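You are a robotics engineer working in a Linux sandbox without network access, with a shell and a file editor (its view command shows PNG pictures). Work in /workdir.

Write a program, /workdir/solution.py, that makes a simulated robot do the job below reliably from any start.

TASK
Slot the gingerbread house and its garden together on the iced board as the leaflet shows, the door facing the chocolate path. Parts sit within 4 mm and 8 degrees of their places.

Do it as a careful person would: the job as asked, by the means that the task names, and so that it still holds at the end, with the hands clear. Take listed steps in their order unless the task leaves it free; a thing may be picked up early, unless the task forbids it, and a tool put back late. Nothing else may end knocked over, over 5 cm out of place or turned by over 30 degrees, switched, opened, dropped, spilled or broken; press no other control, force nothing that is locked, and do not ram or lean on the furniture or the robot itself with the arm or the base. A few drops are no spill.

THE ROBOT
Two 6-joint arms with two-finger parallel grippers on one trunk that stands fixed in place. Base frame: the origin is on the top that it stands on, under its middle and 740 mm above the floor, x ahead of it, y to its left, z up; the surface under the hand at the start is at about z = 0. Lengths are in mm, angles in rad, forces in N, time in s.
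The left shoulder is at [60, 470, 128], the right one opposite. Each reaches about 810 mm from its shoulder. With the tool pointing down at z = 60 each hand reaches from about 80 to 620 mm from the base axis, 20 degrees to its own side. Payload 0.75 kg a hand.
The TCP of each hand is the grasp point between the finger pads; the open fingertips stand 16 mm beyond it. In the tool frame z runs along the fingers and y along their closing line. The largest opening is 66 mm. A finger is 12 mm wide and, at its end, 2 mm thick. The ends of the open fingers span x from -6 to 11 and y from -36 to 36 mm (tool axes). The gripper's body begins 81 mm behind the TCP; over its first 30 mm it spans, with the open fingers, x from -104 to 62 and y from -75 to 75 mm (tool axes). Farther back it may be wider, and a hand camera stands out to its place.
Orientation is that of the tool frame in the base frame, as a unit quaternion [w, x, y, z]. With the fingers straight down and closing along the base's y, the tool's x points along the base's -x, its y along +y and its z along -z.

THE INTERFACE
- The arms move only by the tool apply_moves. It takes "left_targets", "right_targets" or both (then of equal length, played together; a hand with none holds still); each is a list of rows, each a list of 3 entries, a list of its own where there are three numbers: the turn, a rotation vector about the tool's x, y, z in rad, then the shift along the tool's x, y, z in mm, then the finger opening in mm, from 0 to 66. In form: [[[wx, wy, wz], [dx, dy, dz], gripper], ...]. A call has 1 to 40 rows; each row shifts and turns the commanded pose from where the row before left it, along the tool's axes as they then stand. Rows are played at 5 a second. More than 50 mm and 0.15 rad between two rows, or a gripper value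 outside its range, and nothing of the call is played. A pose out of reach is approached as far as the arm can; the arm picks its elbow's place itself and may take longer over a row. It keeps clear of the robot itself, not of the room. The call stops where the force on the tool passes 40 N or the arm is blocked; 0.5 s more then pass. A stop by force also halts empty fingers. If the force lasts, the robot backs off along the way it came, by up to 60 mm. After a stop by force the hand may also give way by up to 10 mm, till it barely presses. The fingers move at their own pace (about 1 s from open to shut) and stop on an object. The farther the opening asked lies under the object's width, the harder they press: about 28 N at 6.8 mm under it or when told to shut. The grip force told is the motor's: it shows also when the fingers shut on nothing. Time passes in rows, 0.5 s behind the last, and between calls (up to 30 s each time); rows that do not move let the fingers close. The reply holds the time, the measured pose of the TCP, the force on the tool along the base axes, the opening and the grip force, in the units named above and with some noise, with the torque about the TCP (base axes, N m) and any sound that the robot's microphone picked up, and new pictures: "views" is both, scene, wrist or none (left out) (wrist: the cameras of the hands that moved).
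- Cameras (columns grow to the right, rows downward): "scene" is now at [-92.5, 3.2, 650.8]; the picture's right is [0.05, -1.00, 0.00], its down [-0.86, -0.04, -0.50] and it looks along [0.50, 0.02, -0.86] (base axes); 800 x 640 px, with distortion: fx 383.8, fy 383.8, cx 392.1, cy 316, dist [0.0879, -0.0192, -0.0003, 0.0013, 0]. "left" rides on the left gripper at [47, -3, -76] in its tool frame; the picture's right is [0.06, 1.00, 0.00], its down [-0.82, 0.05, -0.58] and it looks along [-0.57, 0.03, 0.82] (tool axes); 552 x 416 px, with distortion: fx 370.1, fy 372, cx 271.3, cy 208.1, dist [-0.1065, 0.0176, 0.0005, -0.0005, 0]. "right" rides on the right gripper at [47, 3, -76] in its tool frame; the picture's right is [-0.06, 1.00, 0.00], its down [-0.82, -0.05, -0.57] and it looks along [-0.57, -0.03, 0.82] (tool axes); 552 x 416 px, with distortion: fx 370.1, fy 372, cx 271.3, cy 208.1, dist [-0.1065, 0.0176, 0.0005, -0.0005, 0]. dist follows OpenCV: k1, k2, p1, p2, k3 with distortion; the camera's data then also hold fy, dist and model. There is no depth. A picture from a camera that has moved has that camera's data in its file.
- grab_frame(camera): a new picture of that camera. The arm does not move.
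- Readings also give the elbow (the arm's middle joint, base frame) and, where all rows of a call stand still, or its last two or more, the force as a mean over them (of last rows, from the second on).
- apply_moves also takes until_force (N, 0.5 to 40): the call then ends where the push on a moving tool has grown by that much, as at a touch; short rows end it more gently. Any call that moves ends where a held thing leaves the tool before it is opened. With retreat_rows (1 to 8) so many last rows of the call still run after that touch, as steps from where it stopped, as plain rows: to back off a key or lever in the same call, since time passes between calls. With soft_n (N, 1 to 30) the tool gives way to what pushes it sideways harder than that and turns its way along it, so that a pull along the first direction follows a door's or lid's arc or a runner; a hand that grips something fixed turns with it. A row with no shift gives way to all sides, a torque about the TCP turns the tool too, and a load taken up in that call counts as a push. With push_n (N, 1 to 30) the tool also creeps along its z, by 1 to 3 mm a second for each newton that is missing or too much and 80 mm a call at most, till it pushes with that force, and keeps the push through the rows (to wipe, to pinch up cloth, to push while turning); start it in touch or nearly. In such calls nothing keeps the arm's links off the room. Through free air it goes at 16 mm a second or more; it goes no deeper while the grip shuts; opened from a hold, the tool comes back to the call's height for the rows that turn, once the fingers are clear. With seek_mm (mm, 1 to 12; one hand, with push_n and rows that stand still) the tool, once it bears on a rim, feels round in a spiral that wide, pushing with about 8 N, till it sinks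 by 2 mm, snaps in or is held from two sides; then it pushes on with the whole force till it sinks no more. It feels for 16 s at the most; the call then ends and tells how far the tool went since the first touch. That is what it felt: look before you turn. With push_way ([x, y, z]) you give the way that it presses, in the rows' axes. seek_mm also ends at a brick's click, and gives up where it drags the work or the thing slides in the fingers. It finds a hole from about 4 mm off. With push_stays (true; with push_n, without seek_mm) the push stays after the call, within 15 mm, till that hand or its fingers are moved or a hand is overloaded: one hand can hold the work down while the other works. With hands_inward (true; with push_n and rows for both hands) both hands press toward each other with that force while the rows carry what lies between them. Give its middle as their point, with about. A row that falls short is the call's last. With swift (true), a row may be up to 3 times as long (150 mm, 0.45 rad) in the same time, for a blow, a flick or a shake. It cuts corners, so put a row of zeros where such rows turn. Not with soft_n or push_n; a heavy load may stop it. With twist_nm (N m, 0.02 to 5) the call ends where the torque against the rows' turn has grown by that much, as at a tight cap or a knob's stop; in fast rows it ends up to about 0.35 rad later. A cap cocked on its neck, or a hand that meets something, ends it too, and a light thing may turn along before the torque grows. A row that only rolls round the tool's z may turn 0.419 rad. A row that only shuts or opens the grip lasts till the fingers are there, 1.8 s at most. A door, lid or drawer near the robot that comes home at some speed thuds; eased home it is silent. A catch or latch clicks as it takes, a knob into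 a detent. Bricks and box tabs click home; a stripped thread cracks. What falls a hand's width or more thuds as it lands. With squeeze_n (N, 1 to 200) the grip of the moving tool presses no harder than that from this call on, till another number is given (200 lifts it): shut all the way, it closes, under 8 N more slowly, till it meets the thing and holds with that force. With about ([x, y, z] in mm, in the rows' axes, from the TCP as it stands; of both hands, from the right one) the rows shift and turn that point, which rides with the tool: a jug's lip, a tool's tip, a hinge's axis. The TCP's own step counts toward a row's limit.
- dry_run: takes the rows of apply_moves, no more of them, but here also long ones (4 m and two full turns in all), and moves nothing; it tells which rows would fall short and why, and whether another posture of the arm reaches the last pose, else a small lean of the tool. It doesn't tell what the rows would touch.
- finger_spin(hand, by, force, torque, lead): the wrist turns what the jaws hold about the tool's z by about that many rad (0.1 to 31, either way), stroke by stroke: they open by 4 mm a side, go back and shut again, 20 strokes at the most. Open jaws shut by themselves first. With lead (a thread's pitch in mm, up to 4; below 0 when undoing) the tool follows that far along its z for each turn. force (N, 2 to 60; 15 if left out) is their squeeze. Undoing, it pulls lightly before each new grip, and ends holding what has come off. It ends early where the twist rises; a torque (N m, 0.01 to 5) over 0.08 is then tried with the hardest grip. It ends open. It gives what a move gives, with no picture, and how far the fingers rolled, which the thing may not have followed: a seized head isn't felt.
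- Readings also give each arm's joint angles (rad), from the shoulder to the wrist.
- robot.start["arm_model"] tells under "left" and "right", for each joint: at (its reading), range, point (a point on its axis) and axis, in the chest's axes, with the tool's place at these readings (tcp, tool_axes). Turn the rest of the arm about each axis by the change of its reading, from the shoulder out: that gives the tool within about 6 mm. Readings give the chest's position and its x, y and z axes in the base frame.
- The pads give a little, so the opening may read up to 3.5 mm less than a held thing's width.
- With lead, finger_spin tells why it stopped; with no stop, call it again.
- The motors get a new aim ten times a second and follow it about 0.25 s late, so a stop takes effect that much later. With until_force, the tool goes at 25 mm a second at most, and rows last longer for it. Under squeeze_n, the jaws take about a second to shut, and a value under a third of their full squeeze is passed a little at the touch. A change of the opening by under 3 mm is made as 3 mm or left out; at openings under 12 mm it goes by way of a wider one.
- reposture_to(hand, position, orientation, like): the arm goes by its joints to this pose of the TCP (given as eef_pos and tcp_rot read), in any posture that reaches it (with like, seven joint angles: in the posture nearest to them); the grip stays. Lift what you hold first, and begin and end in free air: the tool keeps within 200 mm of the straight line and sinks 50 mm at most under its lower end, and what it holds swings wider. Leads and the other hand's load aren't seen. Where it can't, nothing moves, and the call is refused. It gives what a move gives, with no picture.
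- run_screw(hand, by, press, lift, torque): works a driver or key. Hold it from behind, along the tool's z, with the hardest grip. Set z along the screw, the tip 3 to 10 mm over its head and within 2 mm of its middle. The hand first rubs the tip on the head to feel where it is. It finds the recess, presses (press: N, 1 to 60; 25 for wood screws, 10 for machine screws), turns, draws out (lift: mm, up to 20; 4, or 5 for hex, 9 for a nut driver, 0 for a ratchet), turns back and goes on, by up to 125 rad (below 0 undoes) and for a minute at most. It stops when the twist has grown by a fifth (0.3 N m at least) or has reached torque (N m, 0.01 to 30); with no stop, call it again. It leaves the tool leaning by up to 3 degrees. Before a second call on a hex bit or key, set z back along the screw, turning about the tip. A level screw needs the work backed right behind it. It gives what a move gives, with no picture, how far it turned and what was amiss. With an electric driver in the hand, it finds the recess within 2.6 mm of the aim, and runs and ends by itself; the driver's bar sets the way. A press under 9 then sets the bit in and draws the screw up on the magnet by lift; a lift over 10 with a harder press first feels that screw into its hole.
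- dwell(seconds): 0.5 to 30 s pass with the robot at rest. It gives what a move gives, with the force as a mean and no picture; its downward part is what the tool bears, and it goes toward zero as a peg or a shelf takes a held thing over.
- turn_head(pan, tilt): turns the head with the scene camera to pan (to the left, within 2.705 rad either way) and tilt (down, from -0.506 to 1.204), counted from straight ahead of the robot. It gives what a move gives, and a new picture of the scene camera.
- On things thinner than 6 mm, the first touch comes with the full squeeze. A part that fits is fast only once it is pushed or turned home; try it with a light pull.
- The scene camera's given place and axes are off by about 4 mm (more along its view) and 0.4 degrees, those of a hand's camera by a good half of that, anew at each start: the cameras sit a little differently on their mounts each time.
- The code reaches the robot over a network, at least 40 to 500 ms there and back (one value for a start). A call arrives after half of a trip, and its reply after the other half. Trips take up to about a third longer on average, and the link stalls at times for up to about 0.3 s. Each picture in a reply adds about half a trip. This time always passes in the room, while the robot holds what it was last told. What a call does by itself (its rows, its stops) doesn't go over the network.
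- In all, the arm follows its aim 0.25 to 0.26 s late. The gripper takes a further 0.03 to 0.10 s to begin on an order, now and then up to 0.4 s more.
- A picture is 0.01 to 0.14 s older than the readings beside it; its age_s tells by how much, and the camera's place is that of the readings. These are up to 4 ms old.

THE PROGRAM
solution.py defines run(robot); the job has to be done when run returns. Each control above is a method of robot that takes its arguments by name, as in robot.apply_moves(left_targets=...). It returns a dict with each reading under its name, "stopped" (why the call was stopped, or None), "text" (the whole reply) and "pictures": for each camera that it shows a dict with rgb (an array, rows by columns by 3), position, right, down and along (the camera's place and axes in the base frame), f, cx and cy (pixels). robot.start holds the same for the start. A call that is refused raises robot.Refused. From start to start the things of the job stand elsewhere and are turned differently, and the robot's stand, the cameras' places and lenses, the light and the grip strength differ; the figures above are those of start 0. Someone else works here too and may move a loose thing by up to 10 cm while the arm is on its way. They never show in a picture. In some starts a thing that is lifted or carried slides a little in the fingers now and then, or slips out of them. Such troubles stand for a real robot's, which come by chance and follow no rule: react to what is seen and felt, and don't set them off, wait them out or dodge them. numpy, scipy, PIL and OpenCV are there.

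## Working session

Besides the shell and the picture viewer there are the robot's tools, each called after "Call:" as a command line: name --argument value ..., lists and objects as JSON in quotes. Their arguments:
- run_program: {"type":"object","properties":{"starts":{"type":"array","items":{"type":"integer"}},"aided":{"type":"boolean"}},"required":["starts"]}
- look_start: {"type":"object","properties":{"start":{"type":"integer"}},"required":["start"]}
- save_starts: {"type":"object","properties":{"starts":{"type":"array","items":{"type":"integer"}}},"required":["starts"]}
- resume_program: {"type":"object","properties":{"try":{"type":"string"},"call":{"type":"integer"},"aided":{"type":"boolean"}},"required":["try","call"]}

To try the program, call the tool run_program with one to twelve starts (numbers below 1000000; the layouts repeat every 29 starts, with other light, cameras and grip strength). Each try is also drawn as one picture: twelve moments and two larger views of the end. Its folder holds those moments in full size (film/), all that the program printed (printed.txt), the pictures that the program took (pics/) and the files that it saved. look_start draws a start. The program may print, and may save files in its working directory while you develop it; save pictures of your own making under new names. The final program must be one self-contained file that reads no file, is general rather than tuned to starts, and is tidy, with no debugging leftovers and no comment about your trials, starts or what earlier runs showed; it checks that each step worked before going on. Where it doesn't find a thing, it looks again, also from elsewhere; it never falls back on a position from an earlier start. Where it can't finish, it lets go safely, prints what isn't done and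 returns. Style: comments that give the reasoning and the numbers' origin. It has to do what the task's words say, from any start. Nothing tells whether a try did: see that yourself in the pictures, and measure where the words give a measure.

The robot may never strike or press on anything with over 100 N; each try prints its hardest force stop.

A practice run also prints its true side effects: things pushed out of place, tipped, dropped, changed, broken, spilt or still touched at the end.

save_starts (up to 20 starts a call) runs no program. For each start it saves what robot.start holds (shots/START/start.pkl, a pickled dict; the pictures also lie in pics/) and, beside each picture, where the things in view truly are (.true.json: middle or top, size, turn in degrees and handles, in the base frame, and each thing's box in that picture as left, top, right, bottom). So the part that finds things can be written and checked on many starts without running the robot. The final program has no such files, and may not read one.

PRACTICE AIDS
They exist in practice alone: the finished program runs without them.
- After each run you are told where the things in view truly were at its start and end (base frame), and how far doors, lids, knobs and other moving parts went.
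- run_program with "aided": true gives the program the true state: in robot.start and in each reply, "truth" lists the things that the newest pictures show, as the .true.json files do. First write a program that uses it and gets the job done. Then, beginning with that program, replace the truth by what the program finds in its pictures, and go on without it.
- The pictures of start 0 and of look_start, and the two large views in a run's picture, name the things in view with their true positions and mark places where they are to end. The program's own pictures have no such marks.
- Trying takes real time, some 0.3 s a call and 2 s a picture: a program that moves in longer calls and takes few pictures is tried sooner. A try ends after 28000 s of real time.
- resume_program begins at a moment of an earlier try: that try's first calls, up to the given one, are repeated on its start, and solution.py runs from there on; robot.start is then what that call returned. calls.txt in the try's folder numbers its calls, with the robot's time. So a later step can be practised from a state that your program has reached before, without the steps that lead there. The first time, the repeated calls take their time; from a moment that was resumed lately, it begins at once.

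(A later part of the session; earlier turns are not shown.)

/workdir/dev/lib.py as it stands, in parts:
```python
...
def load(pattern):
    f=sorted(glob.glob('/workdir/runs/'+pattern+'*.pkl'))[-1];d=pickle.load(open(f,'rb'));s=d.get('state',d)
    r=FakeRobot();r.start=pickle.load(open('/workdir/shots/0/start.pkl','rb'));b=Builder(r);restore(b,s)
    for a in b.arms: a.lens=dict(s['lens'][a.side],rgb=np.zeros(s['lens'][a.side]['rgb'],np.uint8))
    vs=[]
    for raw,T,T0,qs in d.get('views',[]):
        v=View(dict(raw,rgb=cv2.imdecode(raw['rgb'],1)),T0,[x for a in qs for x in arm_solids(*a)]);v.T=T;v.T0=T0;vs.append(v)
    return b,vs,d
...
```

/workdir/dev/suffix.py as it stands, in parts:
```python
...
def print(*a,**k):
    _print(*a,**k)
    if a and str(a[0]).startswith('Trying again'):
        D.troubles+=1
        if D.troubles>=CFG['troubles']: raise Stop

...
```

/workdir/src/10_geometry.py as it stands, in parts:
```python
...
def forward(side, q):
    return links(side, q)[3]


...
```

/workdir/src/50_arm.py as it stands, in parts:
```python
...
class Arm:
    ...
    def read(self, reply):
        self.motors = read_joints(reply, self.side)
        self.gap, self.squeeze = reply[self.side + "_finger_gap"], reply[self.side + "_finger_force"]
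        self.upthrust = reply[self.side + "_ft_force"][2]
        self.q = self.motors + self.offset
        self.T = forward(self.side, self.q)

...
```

Call:
run_program --starts '[147,152,154,156,159,167,172,173]'

```text
start 147: the program ran to its end; ended at 3293 s after 1982 calls; force stops 0; side effects: none; picture: runs/092_start147/film.png
truly, at the start (base frame, mm): iced house board middle [325.0, 37.0, 13.0], turned -89.0 degrees; gingerbread side wall middle [319.0, 385.0, 54.0], turned -87.0 degrees; door gable middle [369.0, 387.0, 67.0], turned -87.0 degrees; gingerbread roof panel middle [265.0, -325.0, 32.0], turned 0.0 degrees; biscuit tree middle [425.0, 270.0, 56.0], turned -87.0 degrees; biscuit fence middle [415.0, -197.0, 33.0], turned -90.0 degrees; lollipop middle [454.0, -167.0, 5.0], turned 19.0 degrees; gingerbread side wall middle [269.0, 382.0, 54.0], turned -87.0 degrees; window gable middle [419.0, 390.0, 67.0], turned -87.0 degrees; gingerbread roof panel middle [385.0, -325.0, 32.0], turned 0.0 degrees; biscuit tree middle [375.0, 267.0, 56.0], turned -87.0 degrees; biscuit fence middle [365.0, -197.0, 33.0], turned -90.0 degrees; lollipop middle [484.0, -205.0, 5.0], turned -32.0 degrees; gingerbread chimney middle [245.0, -195.0, 41.0], turned -90.0 degrees; gingerbread man middle [325.0, 265.0, 54.0], turned -87.0 degrees; biscuit snowman middle [275.0, 262.0, 54.0], turned -87.0 degrees
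truly, at the end (base frame, mm): iced house board middle [265.0, 29.0, 13.0], turned -97.0 degrees; gingerbread side wall middle [295.0, -21.0, 60.0], turned 173.0 degrees; door gable middle [261.0, 29.0, 85.0], turned 83.0 degrees; gingerbread roof panel middle [294.0, -22.0, 127.0], turned -97.0 degrees; biscuit tree middle [340.0, 136.0, 62.0], turned -98.0 degrees; biscuit fence middle [179.0, 139.0, 39.0], turned -97.0 degrees; lollipop middle [187.0, 2.0, 51.0], turned -102.0 degrees; gingerbread side wall middle [306.0, 69.0, 60.0], turned -7.0 degrees; window gable middle [340.0, 19.0, 85.0], turned -97.0 degrees; gingerbread roof panel middle [306.0, 70.0, 127.0], turned 83.0 degrees; biscuit tree middle [310.0, -94.0, 62.0], turned -98.0 degrees; biscuit fence middle [153.0, -56.0, 39.0], turned -97.0 degrees; lollipop middle [196.0, 74.0, 51.0], turned -97.0 degrees; gingerbread chimney middle [299.0, 24.0, 165.0], turned 83.0 degrees; gingerbread man middle [235.0, 146.0, 60.0], turned -98.0 degrees; biscuit snowman middle [206.0, -76.0, 60.0], turned -97.0 degrees

start 152: the program ran to its end; ended at 3015 s after 1936 calls; force stops 0; side effects: none; picture: runs/092_start152/film.png
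truly, at the start (base frame, mm): iced house board middle [315.0, -4.0, 13.0], turned -1.0 degrees; gingerbread side wall middle [313.0, 364.0, 54.0], turned -98.0 degrees; door gable middle [363.0, 357.0, 67.0], turned -98.0 degrees; gingerbread roof panel middle [265.0, -325.0, 32.0], turned 0.0 degrees; biscuit tree middle [397.0, 231.0, 56.0], turned -98.0 degrees; biscuit fence middle [415.0, -197.0, 33.0], turned -90.0 degrees; lollipop middle [310.0, -169.0, 45.0], turned -90.0 degrees; gingerbread side wall middle [264.0, 370.0, 54.0], turned -98.0 degrees; window gable middle [412.0, 350.0, 67.0], turned -98.0 degrees; gingerbread roof panel middle [385.0, -325.0, 32.0], turned 0.0 degrees; biscuit tree middle [347.0, 238.0, 56.0], turned -98.0 degrees; biscuit fence middle [365.0, -197.0, 33.0], turned -90.0 degrees; lollipop middle [268.0, -135.0, 11.0], turned -119.0 degrees; gingerbread chimney middle [483.0, -150.0, 19.0], turned 9.0 degrees; gingerbread man middle [298.0, 245.0, 54.0], turned -98.0 degrees; biscuit snowman middle [248.0, 251.0, 54.0], turned -98.0 degrees
truly, at the end (base frame, mm): iced house board middle [315.0, -4.0, 13.0], turned -1.0 degrees; gingerbread side wall middle [271.0, 32.0, 60.0], turned -91.0 degrees; door gable middle [315.0, -9.0, 85.0], turned 179.0 degrees; gingerbread roof panel middle [270.0, 33.0, 127.0], turned 179.0 degrees; biscuit tree middle [431.0, 55.0, 62.0], turned -1.0 degrees; biscuit fence middle [216.0, -102.0, 39.0], turned -1.0 degrees; lollipop middle [351.0, -77.0, 51.0], turned 179.0 degrees; gingerbread side wall middle [361.0, 31.0, 60.0], turned 89.0 degrees; window gable middle [317.0, 71.0, 85.0], turned -1.0 degrees; gingerbread roof panel middle [362.0, 31.0, 127.0], turned -1.0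 degrees; biscuit tree middle [200.0, 58.0, 62.0], turned 179.0 degrees; biscuit fence middle [412.0, -105.0, 39.0], turned 179.0 degrees; lollipop middle [278.0, -78.0, 51.0], turned -4.0 degrees; gingerbread chimney middle [316.0, 32.0, 165.0], turned 179.0 degrees; gingerbread man middle [202.0, -47.0, 60.0], turned 179.0 degrees; biscuit snowman middle [427.0, -51.0, 60.0], turned 0.0 degrees

start 154: the program ran to its end; ended at 2634 s after 1636 calls; force stops 0; side effects: none; picture: runs/092_start154/film.png
truly, at the start (base frame, mm): iced house board middle [329.0, 41.0, 13.0], turned -94.0 degrees; gingerbread side wall middle [324.0, 395.0, 54.0], turned -83.0 degrees; door gable middle [373.0, 401.0, 67.0], turned -83.0 degrees; gingerbread roof panel middle [265.0, -325.0, 32.0], turned 0.0 degrees; biscuit tree middle [437.0, 287.0, 56.0], turned -83.0 degrees; biscuit fence middle [415.0, -197.0, 33.0], turned -90.0 degrees; lollipop middle [461.0, -252.0, 5.0], turned 3.0 degrees; gingerbread side wall middle [274.0, 389.0, 54.0], turned -83.0 degrees; window gable middle [423.0, 407.0, 67.0], turned -83.0 degrees; gingerbread roof panel middle [401.0, -369.0, 32.0], turned -23.0 degrees; biscuit tree middle [387.0, 282.0, 56.0], turned -83.0 degrees; biscuit fence middle [365.0, -197.0, 33.0], turned -90.0 degrees; lollipop middle [324.0, -131.0, 5.0], turned 106.0 degrees; gingerbread chimney middle [459.0, -171.0, 23.0], turned -94.0 degrees; gingerbread man middle [337.0, 276.0, 54.0], turned -83.0 degrees; biscuit snowman middle [288.0, 270.0, 54.0], turned -83.0 degrees
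truly, at the end (base frame, mm): iced house board middle [329.0, 41.0, 13.0], turned -94.0 degrees; gingerbread side wall middle [361.0, -6.0, 60.0], turned 176.0 degrees; door gable middle [325.0, 42.0, 85.0], turned 86.0 degrees; gingerbread roof panel middle [362.0, -7.0, 127.0], turned -94.0 degrees; biscuit tree middle [396.0, 154.0, 62.0], turned -94.0 degrees; biscuit fence middle [224.0, -51.0, 39.0], turned 86.0 degrees; lollipop middle [252.0, 11.0, 51.0], turned 87.0 degrees; gingerbread side wall middle [368.0, 84.0, 60.0], turned 176.0 degrees; window gable middle [404.0, 37.0, 85.0], turned -94.0 degrees; gingerbread roof panel middle [368.0, 86.0, 127.0], turned 86.0 degrees; biscuit tree middle [382.0, -78.0, 62.0], turned -93.0 degrees; biscuit fence middle [235.0, 146.0, 39.0], turned -94.0 degrees; lollipop middle [257.0, 82.0, 51.0], turned 87.0 degrees; gingerbread chimney middle [365.0, 39.0, 165.0], turned 86.0 degrees; gingerbread man middle [291.0, 156.0, 60.0], turned -94.0 degrees; biscuit snowman middle [278.0, -67.0, 60.0], turned -94.0 degrees

start 156: the program ran to its end; ended at 2775 s after 1691 calls; force stops 0; side effects: none; picture: runs/092_start156/film.png
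truly, at the start (base frame, mm): iced house board middle [320.0, 45.0, 13.0], turned -86.0 degrees; gingerbread side wall middle [299.0, 396.0, 54.0], turned -86.0 degrees; door gable middle [349.0, 399.0, 67.0], turned -86.0 degrees; gingerbread roof panel middle [265.0, -325.0, 32.0], turned 0.0 degrees; biscuit tree middle [407.0, 282.0, 56.0], turned -86.0 degrees; biscuit fence middle [415.0, -197.0, 33.0], turned -90.0 degrees; lollipop middle [284.0, -133.0, 5.0], turned 106.0 degrees; gingerbread side wall middle [249.0, 392.0, 54.0], turned -86.0 degrees; gingerbread roof panel middle [385.0, -325.0, 32.0], turned 0.0 degrees; biscuit tree middle [357.0, 279.0, 56.0], turned -86.0 degrees; biscuit fence middle [365.0, -197.0, 33.0], turned -90.0 degrees; lollipop middle [467.0, -259.0, 5.0], turned 6.0 degrees; gingerbread chimney middle [489.0, -132.0, 19.0], turned -138.0 degrees; gingerbread man middle [307.0, 276.0, 54.0], turned -86.0 degrees; biscuit snowman middle [257.0, 273.0, 54.0], turned -86.0 degrees; roof rack middle [325.0, -277.0, 9.0], turned -90.0 degrees
truly, at the end (base frame, mm): iced house board middle [320.0, 45.0, 13.0], turned -86.0 degrees; gingerbread side wall middle [359.0, 2.0, 60.0], turned -176.0 degrees; door gable middle [316.0, 45.0, 85.0], turned 94.0 degrees; gingerbread roof panel middle [359.0, 1.0, 127.0], turned -86.0 degrees; biscuit tree middle [388.0, -67.0, 62.0], turned -86.0 degrees; biscuit fence middle [227.0, -60.0, 39.0], turned 94.0 degrees; lollipop middle [242.0, 73.0, 51.0], turned 97.0 degrees; gingerbread side wall middle [352.0, 92.0, 60.0], turned -176.0 degrees; window gable middle [395.0, 50.0, 85.0], turned 94.0 degrees; gingerbread roof panel middle [353.0, 94.0, 127.0], turned 94.0 degrees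; biscuit tree middle [373.0, 165.0, 62.0], turned 93.0 degrees; biscuit fence middle [214.0, 136.0, 39.0], turned -87.0 degrees; lollipop middle [247.0, 4.0, 51.0], turned 92.0 degrees; gingerbread chimney middle [357.0, 47.0, 165.0], turned 94.0 degrees; gingerbread man middle [268.0, 153.0, 60.0], turned -86.0 degrees; biscuit snowman middle [283.0, -70.0, 60.0], turned -86.0 degrees

start 159: the program ran to its end; ended at 2774 s after 1586 calls; force stops 0; side effects: none; picture: runs/092_start159/film.png
truly, at the start (base frame, mm): iced house board middle [272.0, 21.0, 13.0], turned 177.0 degrees; gingerbread side wall middle [335.0, 363.0, 54.0], turned -99.0 degrees; door gable middle [384.0, 355.0, 67.0], turned -99.0 degrees; gingerbread roof panel middle [274.0, -381.0, 32.0], turned 17.0 degrees; biscuit tree middle [414.0, 229.0, 56.0], turned -99.0 degrees; biscuit fence middle [381.0, -216.0, 33.0], turned -73.0 degrees; lollipop middle [273.0, -219.0, 45.0], turned -73.0 degrees; gingerbread side wall middle [285.0, 371.0, 54.0], turned -99.0 degrees; window gable middle [433.0, 347.0, 67.0], turned -99.0 degrees; gingerbread roof panel middle [389.0, -347.0, 32.0], turned 17.0 degrees; biscuit tree middle [365.0, 237.0, 56.0], turned -99.0 degrees; biscuit fence middle [333.0, -230.0, 33.0], turned -73.0 degrees; lollipop middle [288.0, -270.0, 45.0], turned -73.0 degrees; gingerbread chimney middle [239.0, -237.0, 41.0], turned 11.0 degrees; gingerbread man middle [316.0, 245.0, 54.0], turned -99.0 degrees; biscuit snowman middle [266.0, 252.0, 54.0], turned -99.0 degrees
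truly, at the end (base frame, mm): iced house board middle [272.0, 21.0, 13.0], turned 177.0 degrees; gingerbread side wall middle [225.0, -10.0, 60.0], turned -94.0 degrees; door gable middle [273.0, 26.0, 85.0], turned 176.0 degrees; gingerbread roof panel middle [224.0, -10.0, 127.0], turned 176.0 degrees; biscuit tree middle [385.0, -45.0, 62.0], turned -3.0 degrees; biscuit fence middle [377.0, 115.0, 39.0], turned -3.0 degrees; lollipop middle [241.0, 98.0, 51.0], turned 176.0 degrees; gingerbread side wall middle [315.0, -16.0, 60.0], turned 86.0 degrees; window gable middle [268.0, -54.0, 85.0], turned -4.0 degrees; gingerbread roof panel middle [317.0, -16.0, 127.0], turned -4.0 degrees; biscuit tree middle [153.0, -32.0, 62.0], turned -3.0 degrees; biscuit fence middle [180.0, 127.0, 39.0], turned 176.0 degrees; lollipop middle [313.0, 94.0, 51.0], turned 178.0 degrees; gingerbread chimney middle [270.0, -12.0, 165.0], turned -4.0 degrees; gingerbread man middle [387.0, 60.0, 60.0], turned 177.0 degrees; biscuit snowman middle [163.0, 73.0, 60.0], turned -2.0 degrees

start 167: the program ran to its end; ended at 2540 s after 1617 calls; force stops 0; side effects: none; picture: runs/092_start167/film.png
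truly, at the start (base frame, mm): iced house board middle [310.0, 42.0, 13.0], turned -90.0 degrees; gingerbread side wall middle [255.0, 386.0, 54.0], turned -88.0 degrees; door gable middle [305.0, 387.0, 67.0], turned -88.0 degrees; gingerbread roof panel middle [215.0, -325.0, 32.0], turned 0.0 degrees; biscuit tree middle [358.0, 269.0, 56.0], turned -88.0 degrees; biscuit fence middle [365.0, -197.0, 33.0], turned -90.0 degrees; lollipop middle [424.0, -178.0, 10.0], turned -134.0 degrees; gingerbread side wall middle [205.0, 384.0, 54.0], turned -88.0 degrees; gingerbread roof panel middle [354.0, -337.0, 32.0], turned 98.0 degrees; biscuit tree middle [308.0, 267.0, 56.0], turned -88.0 degrees; biscuit fence middle [315.0, -197.0, 33.0], turned -90.0 degrees; lollipop middle [433.0, -230.0, 9.0], turned 133.0 degrees; gingerbread chimney middle [216.0, -185.0, 41.0], turned -89.0 degrees; gingerbread man middle [258.0, 266.0, 54.0], turned -88.0 degrees; biscuit snowman middle [208.0, 264.0, 54.0], turned -88.0 degrees; roof rack middle [275.0, -277.0, 9.0], turned -90.0 degrees
truly, at the end (base frame, mm): iced house board middle [310.0, 42.0, 13.0], turned -90.0 degrees; gingerbread side wall middle [344.0, 87.0, 60.0], turned -180.0 degrees; door gable middle [305.0, 42.0, 85.0], turned 91.0 degrees; gingerbread roof panel middle [345.0, -4.0, 127.0], turned -89.0 degrees; biscuit tree middle [371.0, -73.0, 62.0], turned -88.0 degrees; biscuit fence middle [211.0, -57.0, 39.0], turned -90.0 degrees; lollipop middle [235.0, 78.0, 51.0], turned 88.0 degrees; gingerbread side wall middle [345.0, -3.0, 60.0], turned -179.0 degrees; window gable middle [384.0, 43.0, 85.0], turned 91.0 degrees; gingerbread roof panel middle [344.0, 89.0, 127.0], turned 91.0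 degrees; biscuit tree middle [369.0, 159.0, 62.0], turned 91.0 degrees; biscuit fence middle [209.0, 140.0, 39.0], turned -90.0 degrees; lollipop middle [235.0, 6.0, 51.0], turned 90.0 degrees; gingerbread chimney middle [345.0, 43.0, 165.0], turned 91.0 degrees; gingerbread man middle [263.0, 154.0, 60.0], turned -89.0 degrees; biscuit snowman middle [266.0, -70.0, 60.0], turned -90.0 degrees

start 172: the program ran to its end; ended at 2373 s after 1521 calls; force stops 0; side effects: none; picture: runs/092_start172/film.png
truly, at the start (base frame, mm): iced house board middle [291.0, 39.0, 13.0], turned -14.0 degrees; gingerbread side wall middle [325.0, 403.0, 54.0], turned -89.0 degrees; door gable middle [375.0, 404.0, 67.0], turned -89.0 degrees; gingerbread roof panel middle [265.0, -325.0, 32.0], turned 0.0 degrees; biscuit tree middle [428.0, 285.0, 56.0], turned -89.0 degrees; biscuit fence middle [415.0, -197.0, 33.0], turned -90.0 degrees; lollipop middle [324.0, -132.0, 5.0], turned -107.0 degrees; gingerbread side wall middle [275.0, 401.0, 54.0], turned -89.0 degrees; window gable middle [425.0, 405.0, 67.0], turned -89.0 degrees; gingerbread roof panel middle [385.0, -325.0, 32.0], turned 0.0 degrees; biscuit tree middle [378.0, 284.0, 56.0], turned -89.0 degrees; biscuit fence middle [365.0, -197.0, 33.0], turned -90.0 degrees; lollipop middle [310.0, -222.0, 45.0], turned -90.0 degrees; gingerbread chimney middle [238.0, -166.0, 41.0], turned -177.0 degrees; gingerbread man middle [328.0, 283.0, 54.0], turned -89.0 degrees; biscuit snowman middle [278.0, 281.0, 54.0], turned -89.0 degrees
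truly, at the end (base frame, mm): iced house board middle [291.0, 39.0, 13.0], turned -14.0 degrees; gingerbread side wall middle [256.0, 83.0, 60.0], turned -103.0 degrees; door gable middle [290.0, 34.0, 85.0], turned 167.0 degrees; gingerbread roof panel middle [254.0, 84.0, 127.0], turned 167.0 degrees; biscuit tree middle [417.0, 70.0, 62.0], turned 167.0 degrees; biscuit fence middle [173.0, -35.0, 39.0], turned 166.0 degrees; lollipop middle [239.0, -26.0, 51.0], turned 165.0 degrees; gingerbread side wall middle [343.0, 63.0, 60.0], turned 77.0 degrees; window gable middle [309.0, 112.0, 85.0], turned -14.0 degrees; gingerbread roof panel middle [345.0, 63.0, 127.0], turned -13.0 degrees; biscuit tree middle [193.0, 125.0, 62.0], turned 167.0 degrees; biscuit fence middle [363.0, -81.0, 39.0], turned 166.0 degrees; lollipop middle [309.0, -43.0, 51.0], turned -17.0 degrees; gingerbread chimney middle [299.0, 73.0, 165.0], turned -13.0 degrees; gingerbread man middle [172.0, 21.0, 60.0], turned -14.0 degrees; biscuit snowman middle [389.0, -31.0, 60.0], turned -15.0 degrees

start 173: the program ran to its end; ended at 2680 s after 1584 calls; force stops 0; side effects: none; picture: runs/092_start173/film.png
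truly, at the start (base frame, mm): iced house board middle [323.0, 21.0, 13.0], turned -177.0 degrees; gingerbread side wall middle [334.0, 407.0, 54.0], turned -93.0 degrees; door gable middle [384.0, 404.0, 67.0], turned -93.0 degrees; gingerbread roof panel middle [264.0, -373.0, 32.0], turned 2.0 degrees; biscuit tree middle [427.0, 282.0, 56.0], turned -93.0 degrees; biscuit fence middle [408.0, -239.0, 33.0], turned -88.0 degrees; lollipop middle [464.0, -182.0, 5.0], turned 23.0 degrees; gingerbread side wall middle [284.0, 410.0, 54.0], turned -93.0 degrees; window gable middle [434.0, 402.0, 67.0], turned -93.0 degrees; gingerbread roof panel middle [384.0, -368.0, 32.0], turned 2.0 degrees; biscuit tree middle [377.0, 285.0, 56.0], turned -93.0 degrees; biscuit fence middle [358.0, -241.0, 33.0], turned -88.0 degrees; lollipop middle [471.0, -240.0, 7.0], turned 143.0 degrees; gingerbread chimney middle [219.0, -224.0, 41.0], turned 18.0 degrees; gingerbread man middle [328.0, 287.0, 54.0], turned -93.0 degrees; biscuit snowman middle [278.0, 290.0, 54.0], turned -93.0 degrees
truly, at the end (base frame, mm): iced house board middle [323.0, 21.0, 13.0], turned -177.0 degrees; gingerbread side wall middle [279.0, -16.0, 60.0], turned -87.0 degrees; door gable middle [322.0, 26.0, 85.0], turned -177.0 degrees; gingerbread roof panel middle [278.0, -16.0, 127.0], turned -177.0 degrees; biscuit tree middle [441.0, -34.0, 62.0], turned 3.0 degrees; biscuit fence middle [417.0, 125.0, 39.0], turned 2.0 degrees; lollipop middle [356.0, 98.0, 51.0], turned 3.0 degrees; gingerbread side wall middle [369.0, -12.0, 60.0], turned 93.0 degrees; window gable middle [326.0, -54.0, 85.0], turned -177.0 degrees; gingerbread roof panel middle [370.0, -11.0, 127.0], turned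 3.0 degrees; biscuit tree middle [209.0, -44.0, 62.0], turned 2.0 degrees; biscuit fence middle [220.0, 116.0, 39.0], turned -177.0 degrees; lollipop middle [283.0, 94.0, 51.0], turned 7.0 degrees; gingerbread chimney middle [324.0, -14.0, 165.0], turned -177.0 degrees; gingerbread man middle [432.0, 71.0, 60.0], turned -178.0 degrees; biscuit snowman middle [209.0, 61.0, 60.0], turned 3.0 degrees
```

```bash
cd /workdir; W=150 N=14 P='Trying|!!|HARD|LOSE|LAY|DRAG|Error|File|Giving' ./sm 092 | grep -v "^END"; ls runs/092_start147 | grep -v state_; grep -E "fitting board" runs/092_start147/printed.txt | cut -c1-100
```

```text
== runs/092_start147
 117  401  311s  DRAG find_shove [ 459.1 -163.3    3.4] ('right', '14', array([ 456.5, -274.8,   11. ]), array([-0.2, -0. , -1. ]), array([-40. ,  -0.
 148  441  326s  LOSE lollipop
Trying again: the board is not where it was.
1545 2546 1633s   LOSE lollipop
Trying again: the lollipop did not stay where it was put.
== runs/092_start152
Trying again: no snowman can be brought to its place.
1060 1655 1079s  DRAG find_shove [297.5 182.7  13.2] None 0s
1060 1655 1085s  DRAG find_sweep [297.5 182.7  13.2] None 6s
Trying again: no snowman can be brought to its place.
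1591 2451 1608s  DRAG find_shove [297.5 182.7  13.2] None 0s
1591 2451 1612s  DRAG find_sweep [297.5 182.7  13.2] ('left', '76', array([237.7, 192.2,   4. ]), array([ 0.,  0., -1.]), array([232.6, -36.8,   0. ])
1650 2514 1640s  LOSE snowman
1763 2707 1759s    !! right stopped in row 5 (right hand): the held thing left the tool; the commanded pose is now the measured one [] [0.1, 0.2, 1.0]
Trying again: the right arm stopped: stopped in row 5 (right hand): the held thing left the tool; the commanded pose is now the measured one.
1765 2709 1760s   LOSE snowman
1818 2794 1802s    !! right stopped in row 5 (right hand): the held thing left the tool; the commanded pose is now the measured one [] [0.5, -0.1, 0.7
Trying again: the right arm stopped: stopped in row 5 (right hand): the held thing left the tool; the commanded pose is now the measured one.
1820 2797 1803s   LOSE snowman
== runs/092_start154
  61  227  226s  DRAG find_shove [ 326.4 -129.3    4.3] ('right', '12', array([ 327.7, -137.2,   11. ]), array([-0.1, -0.1, -1. ]), array([  0.6, -40.
  92  274  244s  LOSE lollipop
== runs/092_start156
  58  213  205s  DRAG find_shove [ 289.3 -131.5    3.9] ('right', '14', array([ 330.5, -136.5,   11. ]), array([ 0. , -0.2, -1. ]), array([  0.6, -40.
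  88  258  222s  LOSE lollipop
== runs/092_start159
Trying again: the fingers do not stop where they are told.
== runs/092_start167
== runs/092_start172
 125  352  310s   LOSE chimney
== runs/092_start173
Trying again: the lollipop is not seen where it should be.
calls.pkl
calls.txt
dbg
film
film.png
pics
printed.txt
solution.py
   5   12   16s  fitting board True [326.   30.5] -89.1 0.98/369
  33  114   87s  fitting board True [328.8  38.5] -88.9 0.98/369
 150  446  329s  fitting board True [328.8  38.5] -88.9 0.98/369
 309  708  466s   fitting board True [269.   29.5] -97.0 0.98/369
 316  734  484s   fitting board True [269.   29.5] -97.0 0.98/369
1548 2560 1638s   fitting board True [269.   29.5] -97.0 0.68/1863
1549 2561 1641s   fitting board True [269.   29.5] -97.0 0.68/1863
1954 3202 2050s   fitting board True [269.   29.5] -97.0 0.68/2213
1955 3204 2052s   fitting board True [269.   29.5] -97.0 0.68/2213
```

```bash
cd /workdir && grep -n -i -E "snowman|Trying|!!|GRASP right|in hand" runs/092_start152/printed.txt | cut -c1-190 | grep -v -E "^[0-9]+: *[0-9]{1,3} .*GRASP" | tail -72
```

```text
201: 983 1524  993s  route snowman left 5.7 [ 0.  0. 78.] w8 z[-0.1  0.  -1. ] b36 ('via', False, array([202.1, -50.3,  14. ])) 4s
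202: 983 1524  993s  TAKE left snowman [ 0.  0. 78.] w8 z[-0.1  0.  -1. ] b36
203: 985 1533  996s   pin snowman True 0.79/38 moved [-0.1 -0.4  0.1] [ 0.8  0.3 -1.2] 
205:1029 1584 1016s  INSERT left snowman [-112.  -45.   14.]
206:1031 1593 1021s    !! left stopped in row 6 (left hand): the held thing left the tool; the commanded pose is now the measured one [] [0.4, -1.3, 1.3]
207:Trying again: the left arm stopped: stopped in row 6 (left hand): the held thing left the tool; the commanded pose is now the measured one.
209:1033 1595 1022s   LOSE snowman
221:1053 1628 1038s    find snowman 0.66 [297.7 182.9  13.3]  1s
222:1055 1633 1043s    find snowman 0.66 [297.5 182.7  13.4]  2s
223:1055 1633 1044s  route snowman None inf   1s
226:Trying again: no snowman can be brought to its place.
237:1058 1647 1062s  route snowman None inf   1s
240:Trying again: no snowman can be brought to its place.
251:1060 1655 1079s  route snowman None inf   0s
254:Trying again: no snowman can be brought to its place.
283:1161 1820 1208s   GRASP right w30.0 in 3: from 46.6 to 28.1/6
296:1223 1914 1265s   GRASP right w30.0 in 3: from 47.0 to 28.1/7
310:1286 1996 1327s   GRASP right w30.0 in 3: from 47.0 to 28.1/7
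324:1383 2122 1408s   GRASP right w8.0 in 37: from 9.4 to 7.4/10
339:1501 2278 1499s   GRASP right w8.0 in 55: from 9.8 to 7.4/8
391:1591 2451 1608s  route snowman None inf   1s
394:1650 2514 1640s  LOSE snowman
402:1660 2544 1654s   find snowman 0.68 [517.2 143.7   4.3]  1s
403:1662 2549 1658s   find snowman 0.70 [517.5 143.6   4.2]  2s
405:1663 2552 1667s  route snowman left 16.8 [ 0. -4. 34.] w42 z[0. 1. 0.] b18 ('via', True, array([ 77.2, -80.6,   4. ])) 7s
406:1663 2552 1667s  TAKE left snowman [ 0. -4. 34.] w42 z[0. 1. 0.] b18
407:1668 2564 1671s   pin snowman True 0.77/110 moved [-0.7  1.2  0.1] [-0.1  0.8  0.1] 
409:1684 2580 1679s  INSERT left snowman [-236.4  -77.1    4. ]
410:1690 2602 1696s    pin snowman True  moved [-0.2 -0.2 -2.2] [ 0.7 -0.4  0.7] 
412:1699 2617 1707s    pin snowman True  moved [-0.4  0.1  0.9] [ 0.1 -0.3  0. ] 
414:1707 2631 1719s    pin snowman True  moved [ 0.6 -0.1 -0.7] [0.5 0.2 0.3] 
416:1716 2641 1728s    pin snowman True  moved [-0.6  0.1  0.7] [-1.5  0.2  0.9] 
419:1730 2654 1735s    pin snowman True  moved [ 0.1  0.1 -1.1] [-0.4 -0.   0.8] 
422:1731 2656 1737s  route snowman right 4.7 [ 0. -6. 62.] w30 z[ 0.   0.7 -0.7] b30  1s
423:1731 2656 1737s  TAKE right snowman [ 0. -6. 62.] w30 z[ 0.   0.7 -0.7] b30
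424:1739 2682 1747s   pin snowman True 0.81/105 moved [ 1.4 -1.3 -1. ] [ 0.7 -0.9 -0.2] 
425:1753 2696 1752s   GRASP right w29.6 in 3: from 46.1 to 29.0/7
426:1762 2703 1757s  INSERT right snowman [112. -45.  14.]
427:1763 2707 1759s    !! right stopped in row 5 (right hand): the held thing left the tool; the commanded pose is now the measured one [] [0.1, 0.2, 1.0]
428:Trying again: the right arm stopped: stopped in row 5 (right hand): the held thing left the tool; the commanded pose is now the measured one.
430:1765 2709 1760s   LOSE snowman
442:1785 2742 1777s    find snowman 0.61 [ 120.3 -116.2    3.4]  1s
443:1787 2751 1782s    find snowman 0.66 [ 120.  -116.1    3.5]  2s
444:1787 2751 1782s  route snowman right 4.7 [ 0. -6. 62.] w30 z[ 0.   0.7 -0.7] b30  1s
445:1787 2751 1782s  TAKE right snowman [ 0. -6. 62.] w30 z[ 0.   0.7 -0.7] b30
446:1792 2767 1788s   pin snowman True 0.81/105 moved [-0.  -1.1 -1.1] [0.  0.6 0.4] 
447:1808 2783 1794s   GRASP right w29.6 in 3: from 46.3 to 29.0/7
448:1817 2790 1799s  INSERT right snowman [112. -45.  14.]
449:1818 2794 1802s    !! right stopped in row 5 (right hand): the held thing left the tool; the commanded pose is now the measured one [] [0.5, -0.1, 0.7]
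450:Trying again: the right arm stopped: stopped in row 5 (right hand): the held thing left the tool; the commanded pose is now the measured one.
452:1820 2797 1803s   LOSE snowman
464:1840 2829 1819s    find snowman 0.72 [ 128.7 -120.3    3. ]  1s
465:1840 2829 1819s  route snowman right 4.8 [ 0. -6. 62.] w30 z[ 0.   0.7 -0.7] b30  1s
466:1840 2829 1819s  TAKE right snowman [ 0. -6. 62.] w30 z[ 0.   0.7 -0.7] b30
467:1845 2841 1824s   pin snowman True 0.81/105 moved [-0.2 -1.2 -1.2] [0.2 0.7 0. ] 
468:1860 2856 1831s   GRASP right w29.6 in 3: from 48.0 to 29.3/7
469:1870 2865 1836s  INSERT right snowman [112. -45.  14.]
470:1880 2891 1854s    pin snowman True  moved [-1.5  0.9 -0. ] [-1.2  0.2  0.1] 
472:1892 2904 1867s    pin snowman True  moved [-0.6 -0.9 -0.9] [-0.6  0.2  0.4] 
475:1905 2917 1874s    pin snowman True  moved [ 0.7  0.3 -0.3] [0.3 0.7 0.4] 
506:1928 2992 1910s    pin snowman True  moved [-0.1 -0.1  0.5] [ 0.2 -0.3 -0.1] 
518:END wall 1.1 0.7; END wall 0.7 0.4; END door gable 1.2 1.0; END window gable 0.9 0.8; END roof panel 0.6 0.6; END roof panel 2.4 0.3; END chimney 1.9 2.1; END tree 1.4 1.1; END tree 0.6 
```

View /workdir/runs/092_start152/film.png

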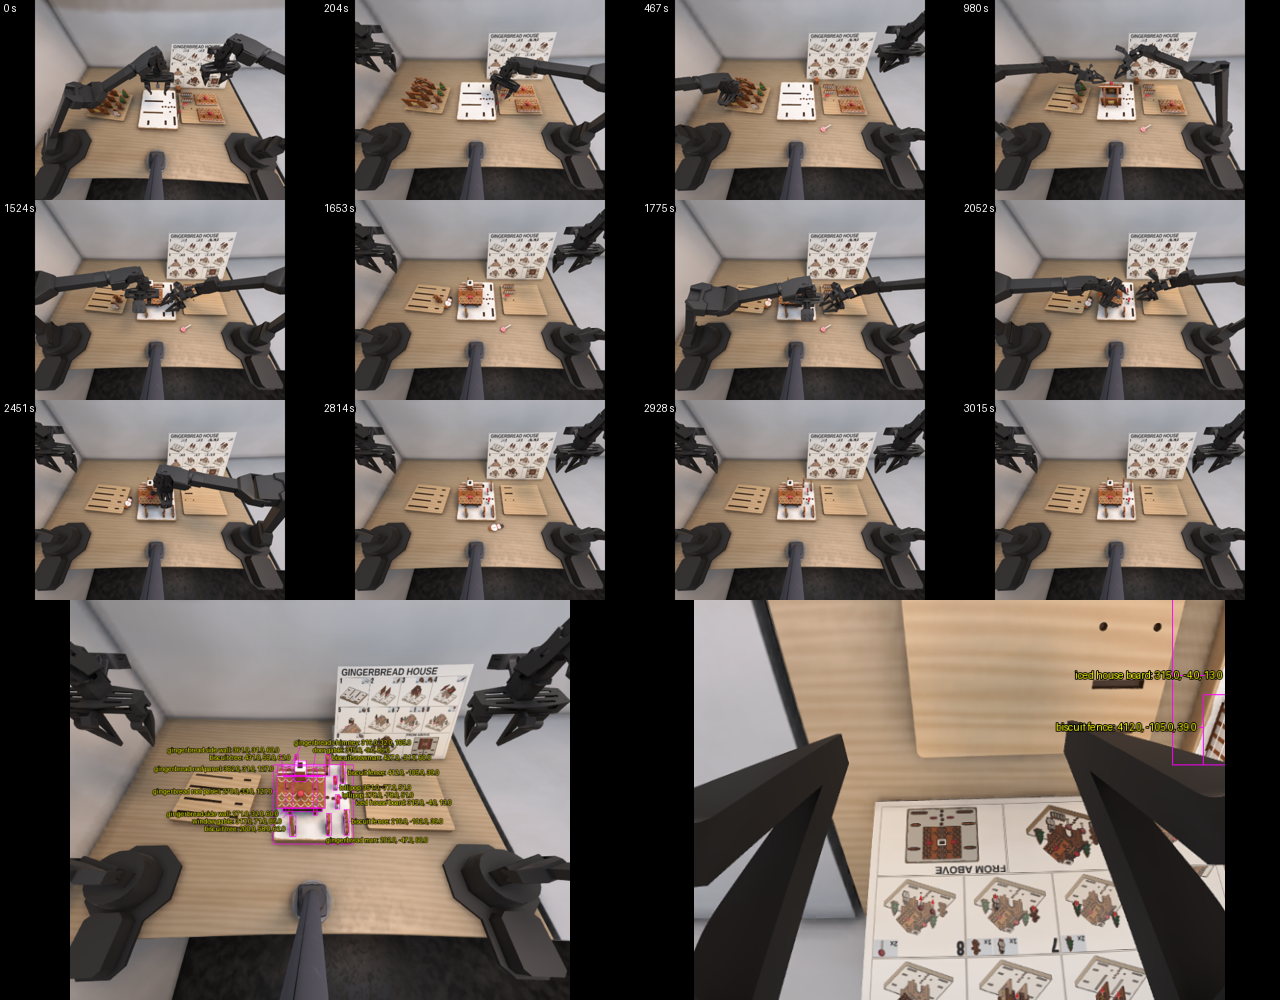

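```bash
cd /workdir && cat > tmp/t.py <<'EOF'
from lib import *
np.set_printoptions(precision=0)
for run,n in (('073_start85',719),('083_start98',743),('083_start109',1529),('092_start152',1031),('092_start152',1763),('092_start152',1818)):
    C=pickle.load(open('runs/%s/calls.pkl'%run,'rb'));L=open('runs/%s/printed.txt'%run).read().split('\n')
    k=next(i for i,l in enumerate(L) if '!!' in l and int(l.split()[0])==n)
    take=[l for l in L[:k] if 'TAKE' in l][-1];side=C[n-1][1]
    print(run,take[:90],'|',L[k][18:60]);print('   ',*[(c[0],forward(side,c[3])[:3,3]) for c in C[n-14:n] if c[1]==side][::-1][:12:2])
    print('   ',[l.split('GRASP')[-1] for l in L[:k] if 'GRASP' in l][-1:], len([l for l in L[:k] if 'TAKE' in l]))
EOF
./py tmp/t.py; sed -n 1,200p src/20_shapes.py | grep -n -A16 -E "^def (wall|gable)_shape"; grep -A12 -E "^def (fence|man)_shape" src/20_shapes.py; cat src/25_hand.py
```

```text
073_start85  646 1079 2001s  TAKE right roof panel [50.  0. 20.] w20 z[-0.  -0.3 -1. ] b30 |  !! right stopped in row 7 (right hand): t
    (719, array([ 285., -317.,  153.])) (717, array([ 279., -330.,   76.])) (715, array([ 280., -329.,   70.])) (713, array([ 279., -328.,   63.])) (711, array([ 279., -329.,   49.])) (709, array([ 279., -329.,   49.]))
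    [' right w20.0 in 49: from 21.4 to 18.8/7'] 7
083_start98  713 1186  674s  TAKE right roof panel [50.  0. 17.] w20 z[ 0.  0. -1.] b30 |  !! right stopped in row 7 (right hand): t
    (743, array([ 332., -223.,  121.])) (741, array([ 275., -338.,   69.])) (739, array([ 276., -338.,   63.])) (737, array([ 276., -339.,   55.])) (735, array([ 276., -338.,   43.])) (733, array([ 276., -338.,   43.]))
    [' right w20.0 in 5: from 21.1 to 18.7/7'] 8
083_start109 1480 2920 1800s  TAKE right lollipop [ 1. -5. 33.] w6 z[-0.2  0.9 -0.3] b24 |  !! right stopped in row 1 (right hand): t
    (1529, array([ 437., -220.,   24.])) (1527, array([ 437., -220.,   21.])) (1525, array([ 437., -220.,   21.])) (1523, array([ 437., -221.,   21.])) (1521, array([ 437., -220.,   21.])) (1519, array([ 437., -221.,   21.]))
    [' left w9.0 in 9: from 10.6 to 8.0/10'] 16
092_start152  983 1524  993s  TAKE left snowman [ 0.  0. 78.] w8 z[-0.1  0.  -1. ] b36 |  !! left stopped in row 6 (left hand): the
    (1031, array([245., 166., 194.])) (1028, array([246., 242., 120.])) (1026, array([247., 241., 116.])) (1024, array([246., 242., 109.])) (1022, array([246., 242.,  94.])) (1020, array([246., 242.,  94.]))
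    [' left w8.0 in 25: from 9.4 to 7.7/12'] 12
092_start152 1731 2656 1737s  TAKE right snowman [ 0. -6. 62.] w30 z[ 0.   0.7 -0.7] b30 |  !! right stopped in row 5 (right hand): t
    (1763, array([141., -83., 118.])) (1761, array([ 109., -135.,   45.])) (1759, array([ 108., -136.,   41.])) (1757, array([ 108., -137.,   36.])) (1755, array([ 108., -136.,   26.])) (1753, array([ 109., -135.,   17.]))
    [' right w29.6 in 3: from 46.1 to 29.0/7'] 20
092_start152 1787 2751 1782s  TAKE right snowman [ 0. -6. 62.] w30 z[ 0.   0.7 -0.7] b30 |  !! right stopped in row 5 (right hand): t
    (1818, array([ 142., -113.,   91.])) (1816, array([ 127., -135.,   45.])) (1814, array([ 127., -134.,   43.])) (1812, array([ 127., -135.,   37.])) (1810, array([ 128., -135.,   28.])) (1808, array([ 127., -135.,   18.]))
    [' right w29.6 in 3: from 46.3 to 29.0/7'] 21
183:def wall_shape():
184-    shape = Shape().plate(mirrored([(62, 0), (62, 92), (47.3, 92), (45.2, 84), (45.2, 48.5), (35.2, 48.5),
185-                                    (35.2, 84), (32.7, 92)]))
186-    x = np.arange(-31, 31.1, 1)
187-    shape.icing(np.column_stack([x, 21 + 3 * np.cos(2 * np.pi * x / 15.5)]))
188-    return shape.paint(closed(rectangle(-17.2, 17.2, 34.8, 67.2)), WHITE, (-4.4, 4.4))
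189-
190-
191:def gable_shape(door):
192-    def under_apex(down, out):
193-        c, s = np.cos(SLOPE * DEG), np.sin(SLOPE * DEG)
194-        return np.column_stack([down * c + out * s, APEX - down * s + out * c])
195-
196-    peg = under_apex(30.9 + np.array([8, 8, 4.5, -4.5, -8, -8]), np.array([0, 10, 16, 16, 10, 0]))
197-    side = [(37.7, 0), (40.4, 8), (40.4, 38), (49.6, 38), (49.6, 8), (52.3, 0), (65, 0), (65, 69.8), *peg, (0, APEX)]
198-    if door:
199-        shape = Shape().plate(mirrored(arc(0, 33.5, 15, 90, 0, 5), [(15, 0)], side))
200-        shape.icing(np.vstack([[(19, 12)], arc(0, 34, 19, 0, 180, 13), [(-19, 12)]]))
def man_shape():
    shape = Shape().plate(mirrored([(12, 0), (12, 12.3), (21.8, 12.3), (21.8, 20), (20, 22), (12.3, 41), (12.3, 52.3)],
                                   arc(21, 58.7, 6.3, -90, 90, 5), [(6, 65)], arc(0, 79.2, 12.3, -60, 90, 9)),
                          holes=[np.array([(-6, 20.5), (6, 20.5), (0, 30.5)])])
    for sense in (-1, 1):
        shape.icing(np.multiply([(5.5, 24.7), (10.5, 28.7), (13, 25), (18, 30)], (sense, 1)), 1.0)
    return shape


def lollipop_shape():
    """The disc is bevelled down to the white swirl on its faces."""
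    shape = Shape().plate(circle(0, 58, 15, 28), -3.2, 3.2, RED)
    for y, arm in itertools.product((-4.6, 4.6), (58, 178, 298)):
--
def fence_shape():
    tips = [(x, 42 if step % 2 else 50) for step, x in enumerate(np.arange(0, 37, 7.2))][::-1]
    shape = Shape().plate(mirrored([(26, 0), (26, 12.3), (36, 12.3)], tips))
    for x in np.arange(-2, 3) * 14.4:
        shape.paint(closed(mirrored([(4.9, 14.5), (4.9, 42), (0, 47.3)]) + (x, 0)), WHITE)
    return shape


# The board's origin is on the table under its middle; the chocolate path runs toward -y.
BOARD_TOP, SLOT_DEPTH = 26.0, 12.0
BEVEL = 2.4                 # how far down a slot's mouth narrows, by 2 mm all round


# --------------------------------------------------------------------------- the robot's body
# Rows of z, x from, x to, y from, y to in the tool's axes, from the task's figures and from
# pictures that each hand took of the other. A finger's y counts from its inner face.

FINGER = [(16, 0, 10.5, 0, 2), (0, -6, 14, 0, 8.7), (-48, -30, 30, 0, 28), (-81, -30, 30, 0, 28)]
PALM = [[(-76, -30, 30, -75, 75), (-105, -30, 30, -75, 75)],        # the fingers' rail
        [(-77, 44, 62, -22, 22), (-100, 30, 66, -22, 22)],          # the camera
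        [(-95, -100, -30, -22, 22), (-142, -118, -30, -22, 22)],    # the block opposite
        [(-105, -42, 30, -35, 35), (-165, -42, 30, -35, 35)]]       # the motor
PINCH = np.array([5.0, 0, 9])       # the fingers' faces meet at a slight angle, so they hold near their tips
FINGER_TIP = np.array([(0, 0, 16), (10.5, 0, 16)])
LINK_RADIUS = 48.0


def loft(rows):
    """The solid for such rows, and balls (x, y, z, radius) on its skin: fine at the fingertips, coarser behind."""
    z, x0, x1, y0, y1 = np.array(rows, float)[::-1].T
    front, side = (np.column_stack([np.r_[b, a[::-1]], np.r_[z, z[::-1]]]) for a, b in ((x0, x1), (y0, y1)))
    solid = Solid((x0.min(), y0.min(), z[0]), (x1.max(), y1.max(), z[-1]), [front], [side])
    balls, height = [], z[-1]
    while True:
        spacing = min(3.5 + 0.12 * (16 - height), 16)
        a, b, c, d = (np.interp(height, z, v) for v in (x0, x1, y0, y1))
        layer = grid(np.linspace(a, b, round((b - a) / spacing + 0.4) + 1),
                     np.linspace(c, d, round((d - c) / spacing + 0.4) + 1), [height], [0.4 * (spacing - 3.5)])
        rim = np.isin(layer[:, 0], (a, b)) | np.isin(layer[:, 1], (c, d))
        balls.append(layer[rim | (height == z[-1])])
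        if height == z[0]:
            return solid, np.vstack(balls)
        height = max(height - spacing, z[0])


FINGER_SOLID, FINGER_BALLS = loft(FINGER)
PALM_SOLIDS, PALM_BALLS = zip(*map(loft, PALM))
# The palm is known less well than the fingers, so its balls are 4 mm fatter.
HAND_BALLS = np.vstack([FINGER_BALLS, FINGER_BALLS * (1, -1, 1, 1), np.vstack(PALM_BALLS) + (0, 0, 0, 4)])
HAND_SLIDE = np.outer(np.repeat([0.5, -0.5, 0], [len(FINGER_BALLS)] * 2 + [sum(map(len, PALM_BALLS))]), Y)
LINK_SOLIDS = [Solid((-40, -45, -30), (100, 45, 340)), Solid((-42, -45, -35), (42, 45, 335)),
               Solid((-42, -45, -35), (42, 45, 50))]
LINK_BALLS = [np.linspace(UPPER_ARM / 2, UPPER_ARM, 4), np.linspace(0 * Z, FOREARM * Z, 8)[1:], np.array([35 * Z])]


def hand_solids(tool, opening):
    fingers = [(FINGER_SOLID, tool @ np.diag([1., sense, 1, 1]) @ shift(opening / 2 * Y)) for sense in (1, -1)]
    return fingers + [(solid, tool) for solid in PALM_SOLIDS]


def hand_at(T, opening):
    """The middles of the hand's balls for each of these tool poses and openings."""
    return (HAND_BALLS[:, :3] + np.multiply.outer(opening, HAND_SLIDE)) @ np.swapaxes(T[:, :3, :3], 1, 2) + T[:, None, :3, 3]


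def arm_solids(side, q, opening):
    *frames, tool = links(side, q)
    return list(zip(LINK_SOLIDS, frames)) + hand_solids(tool, opening)
```

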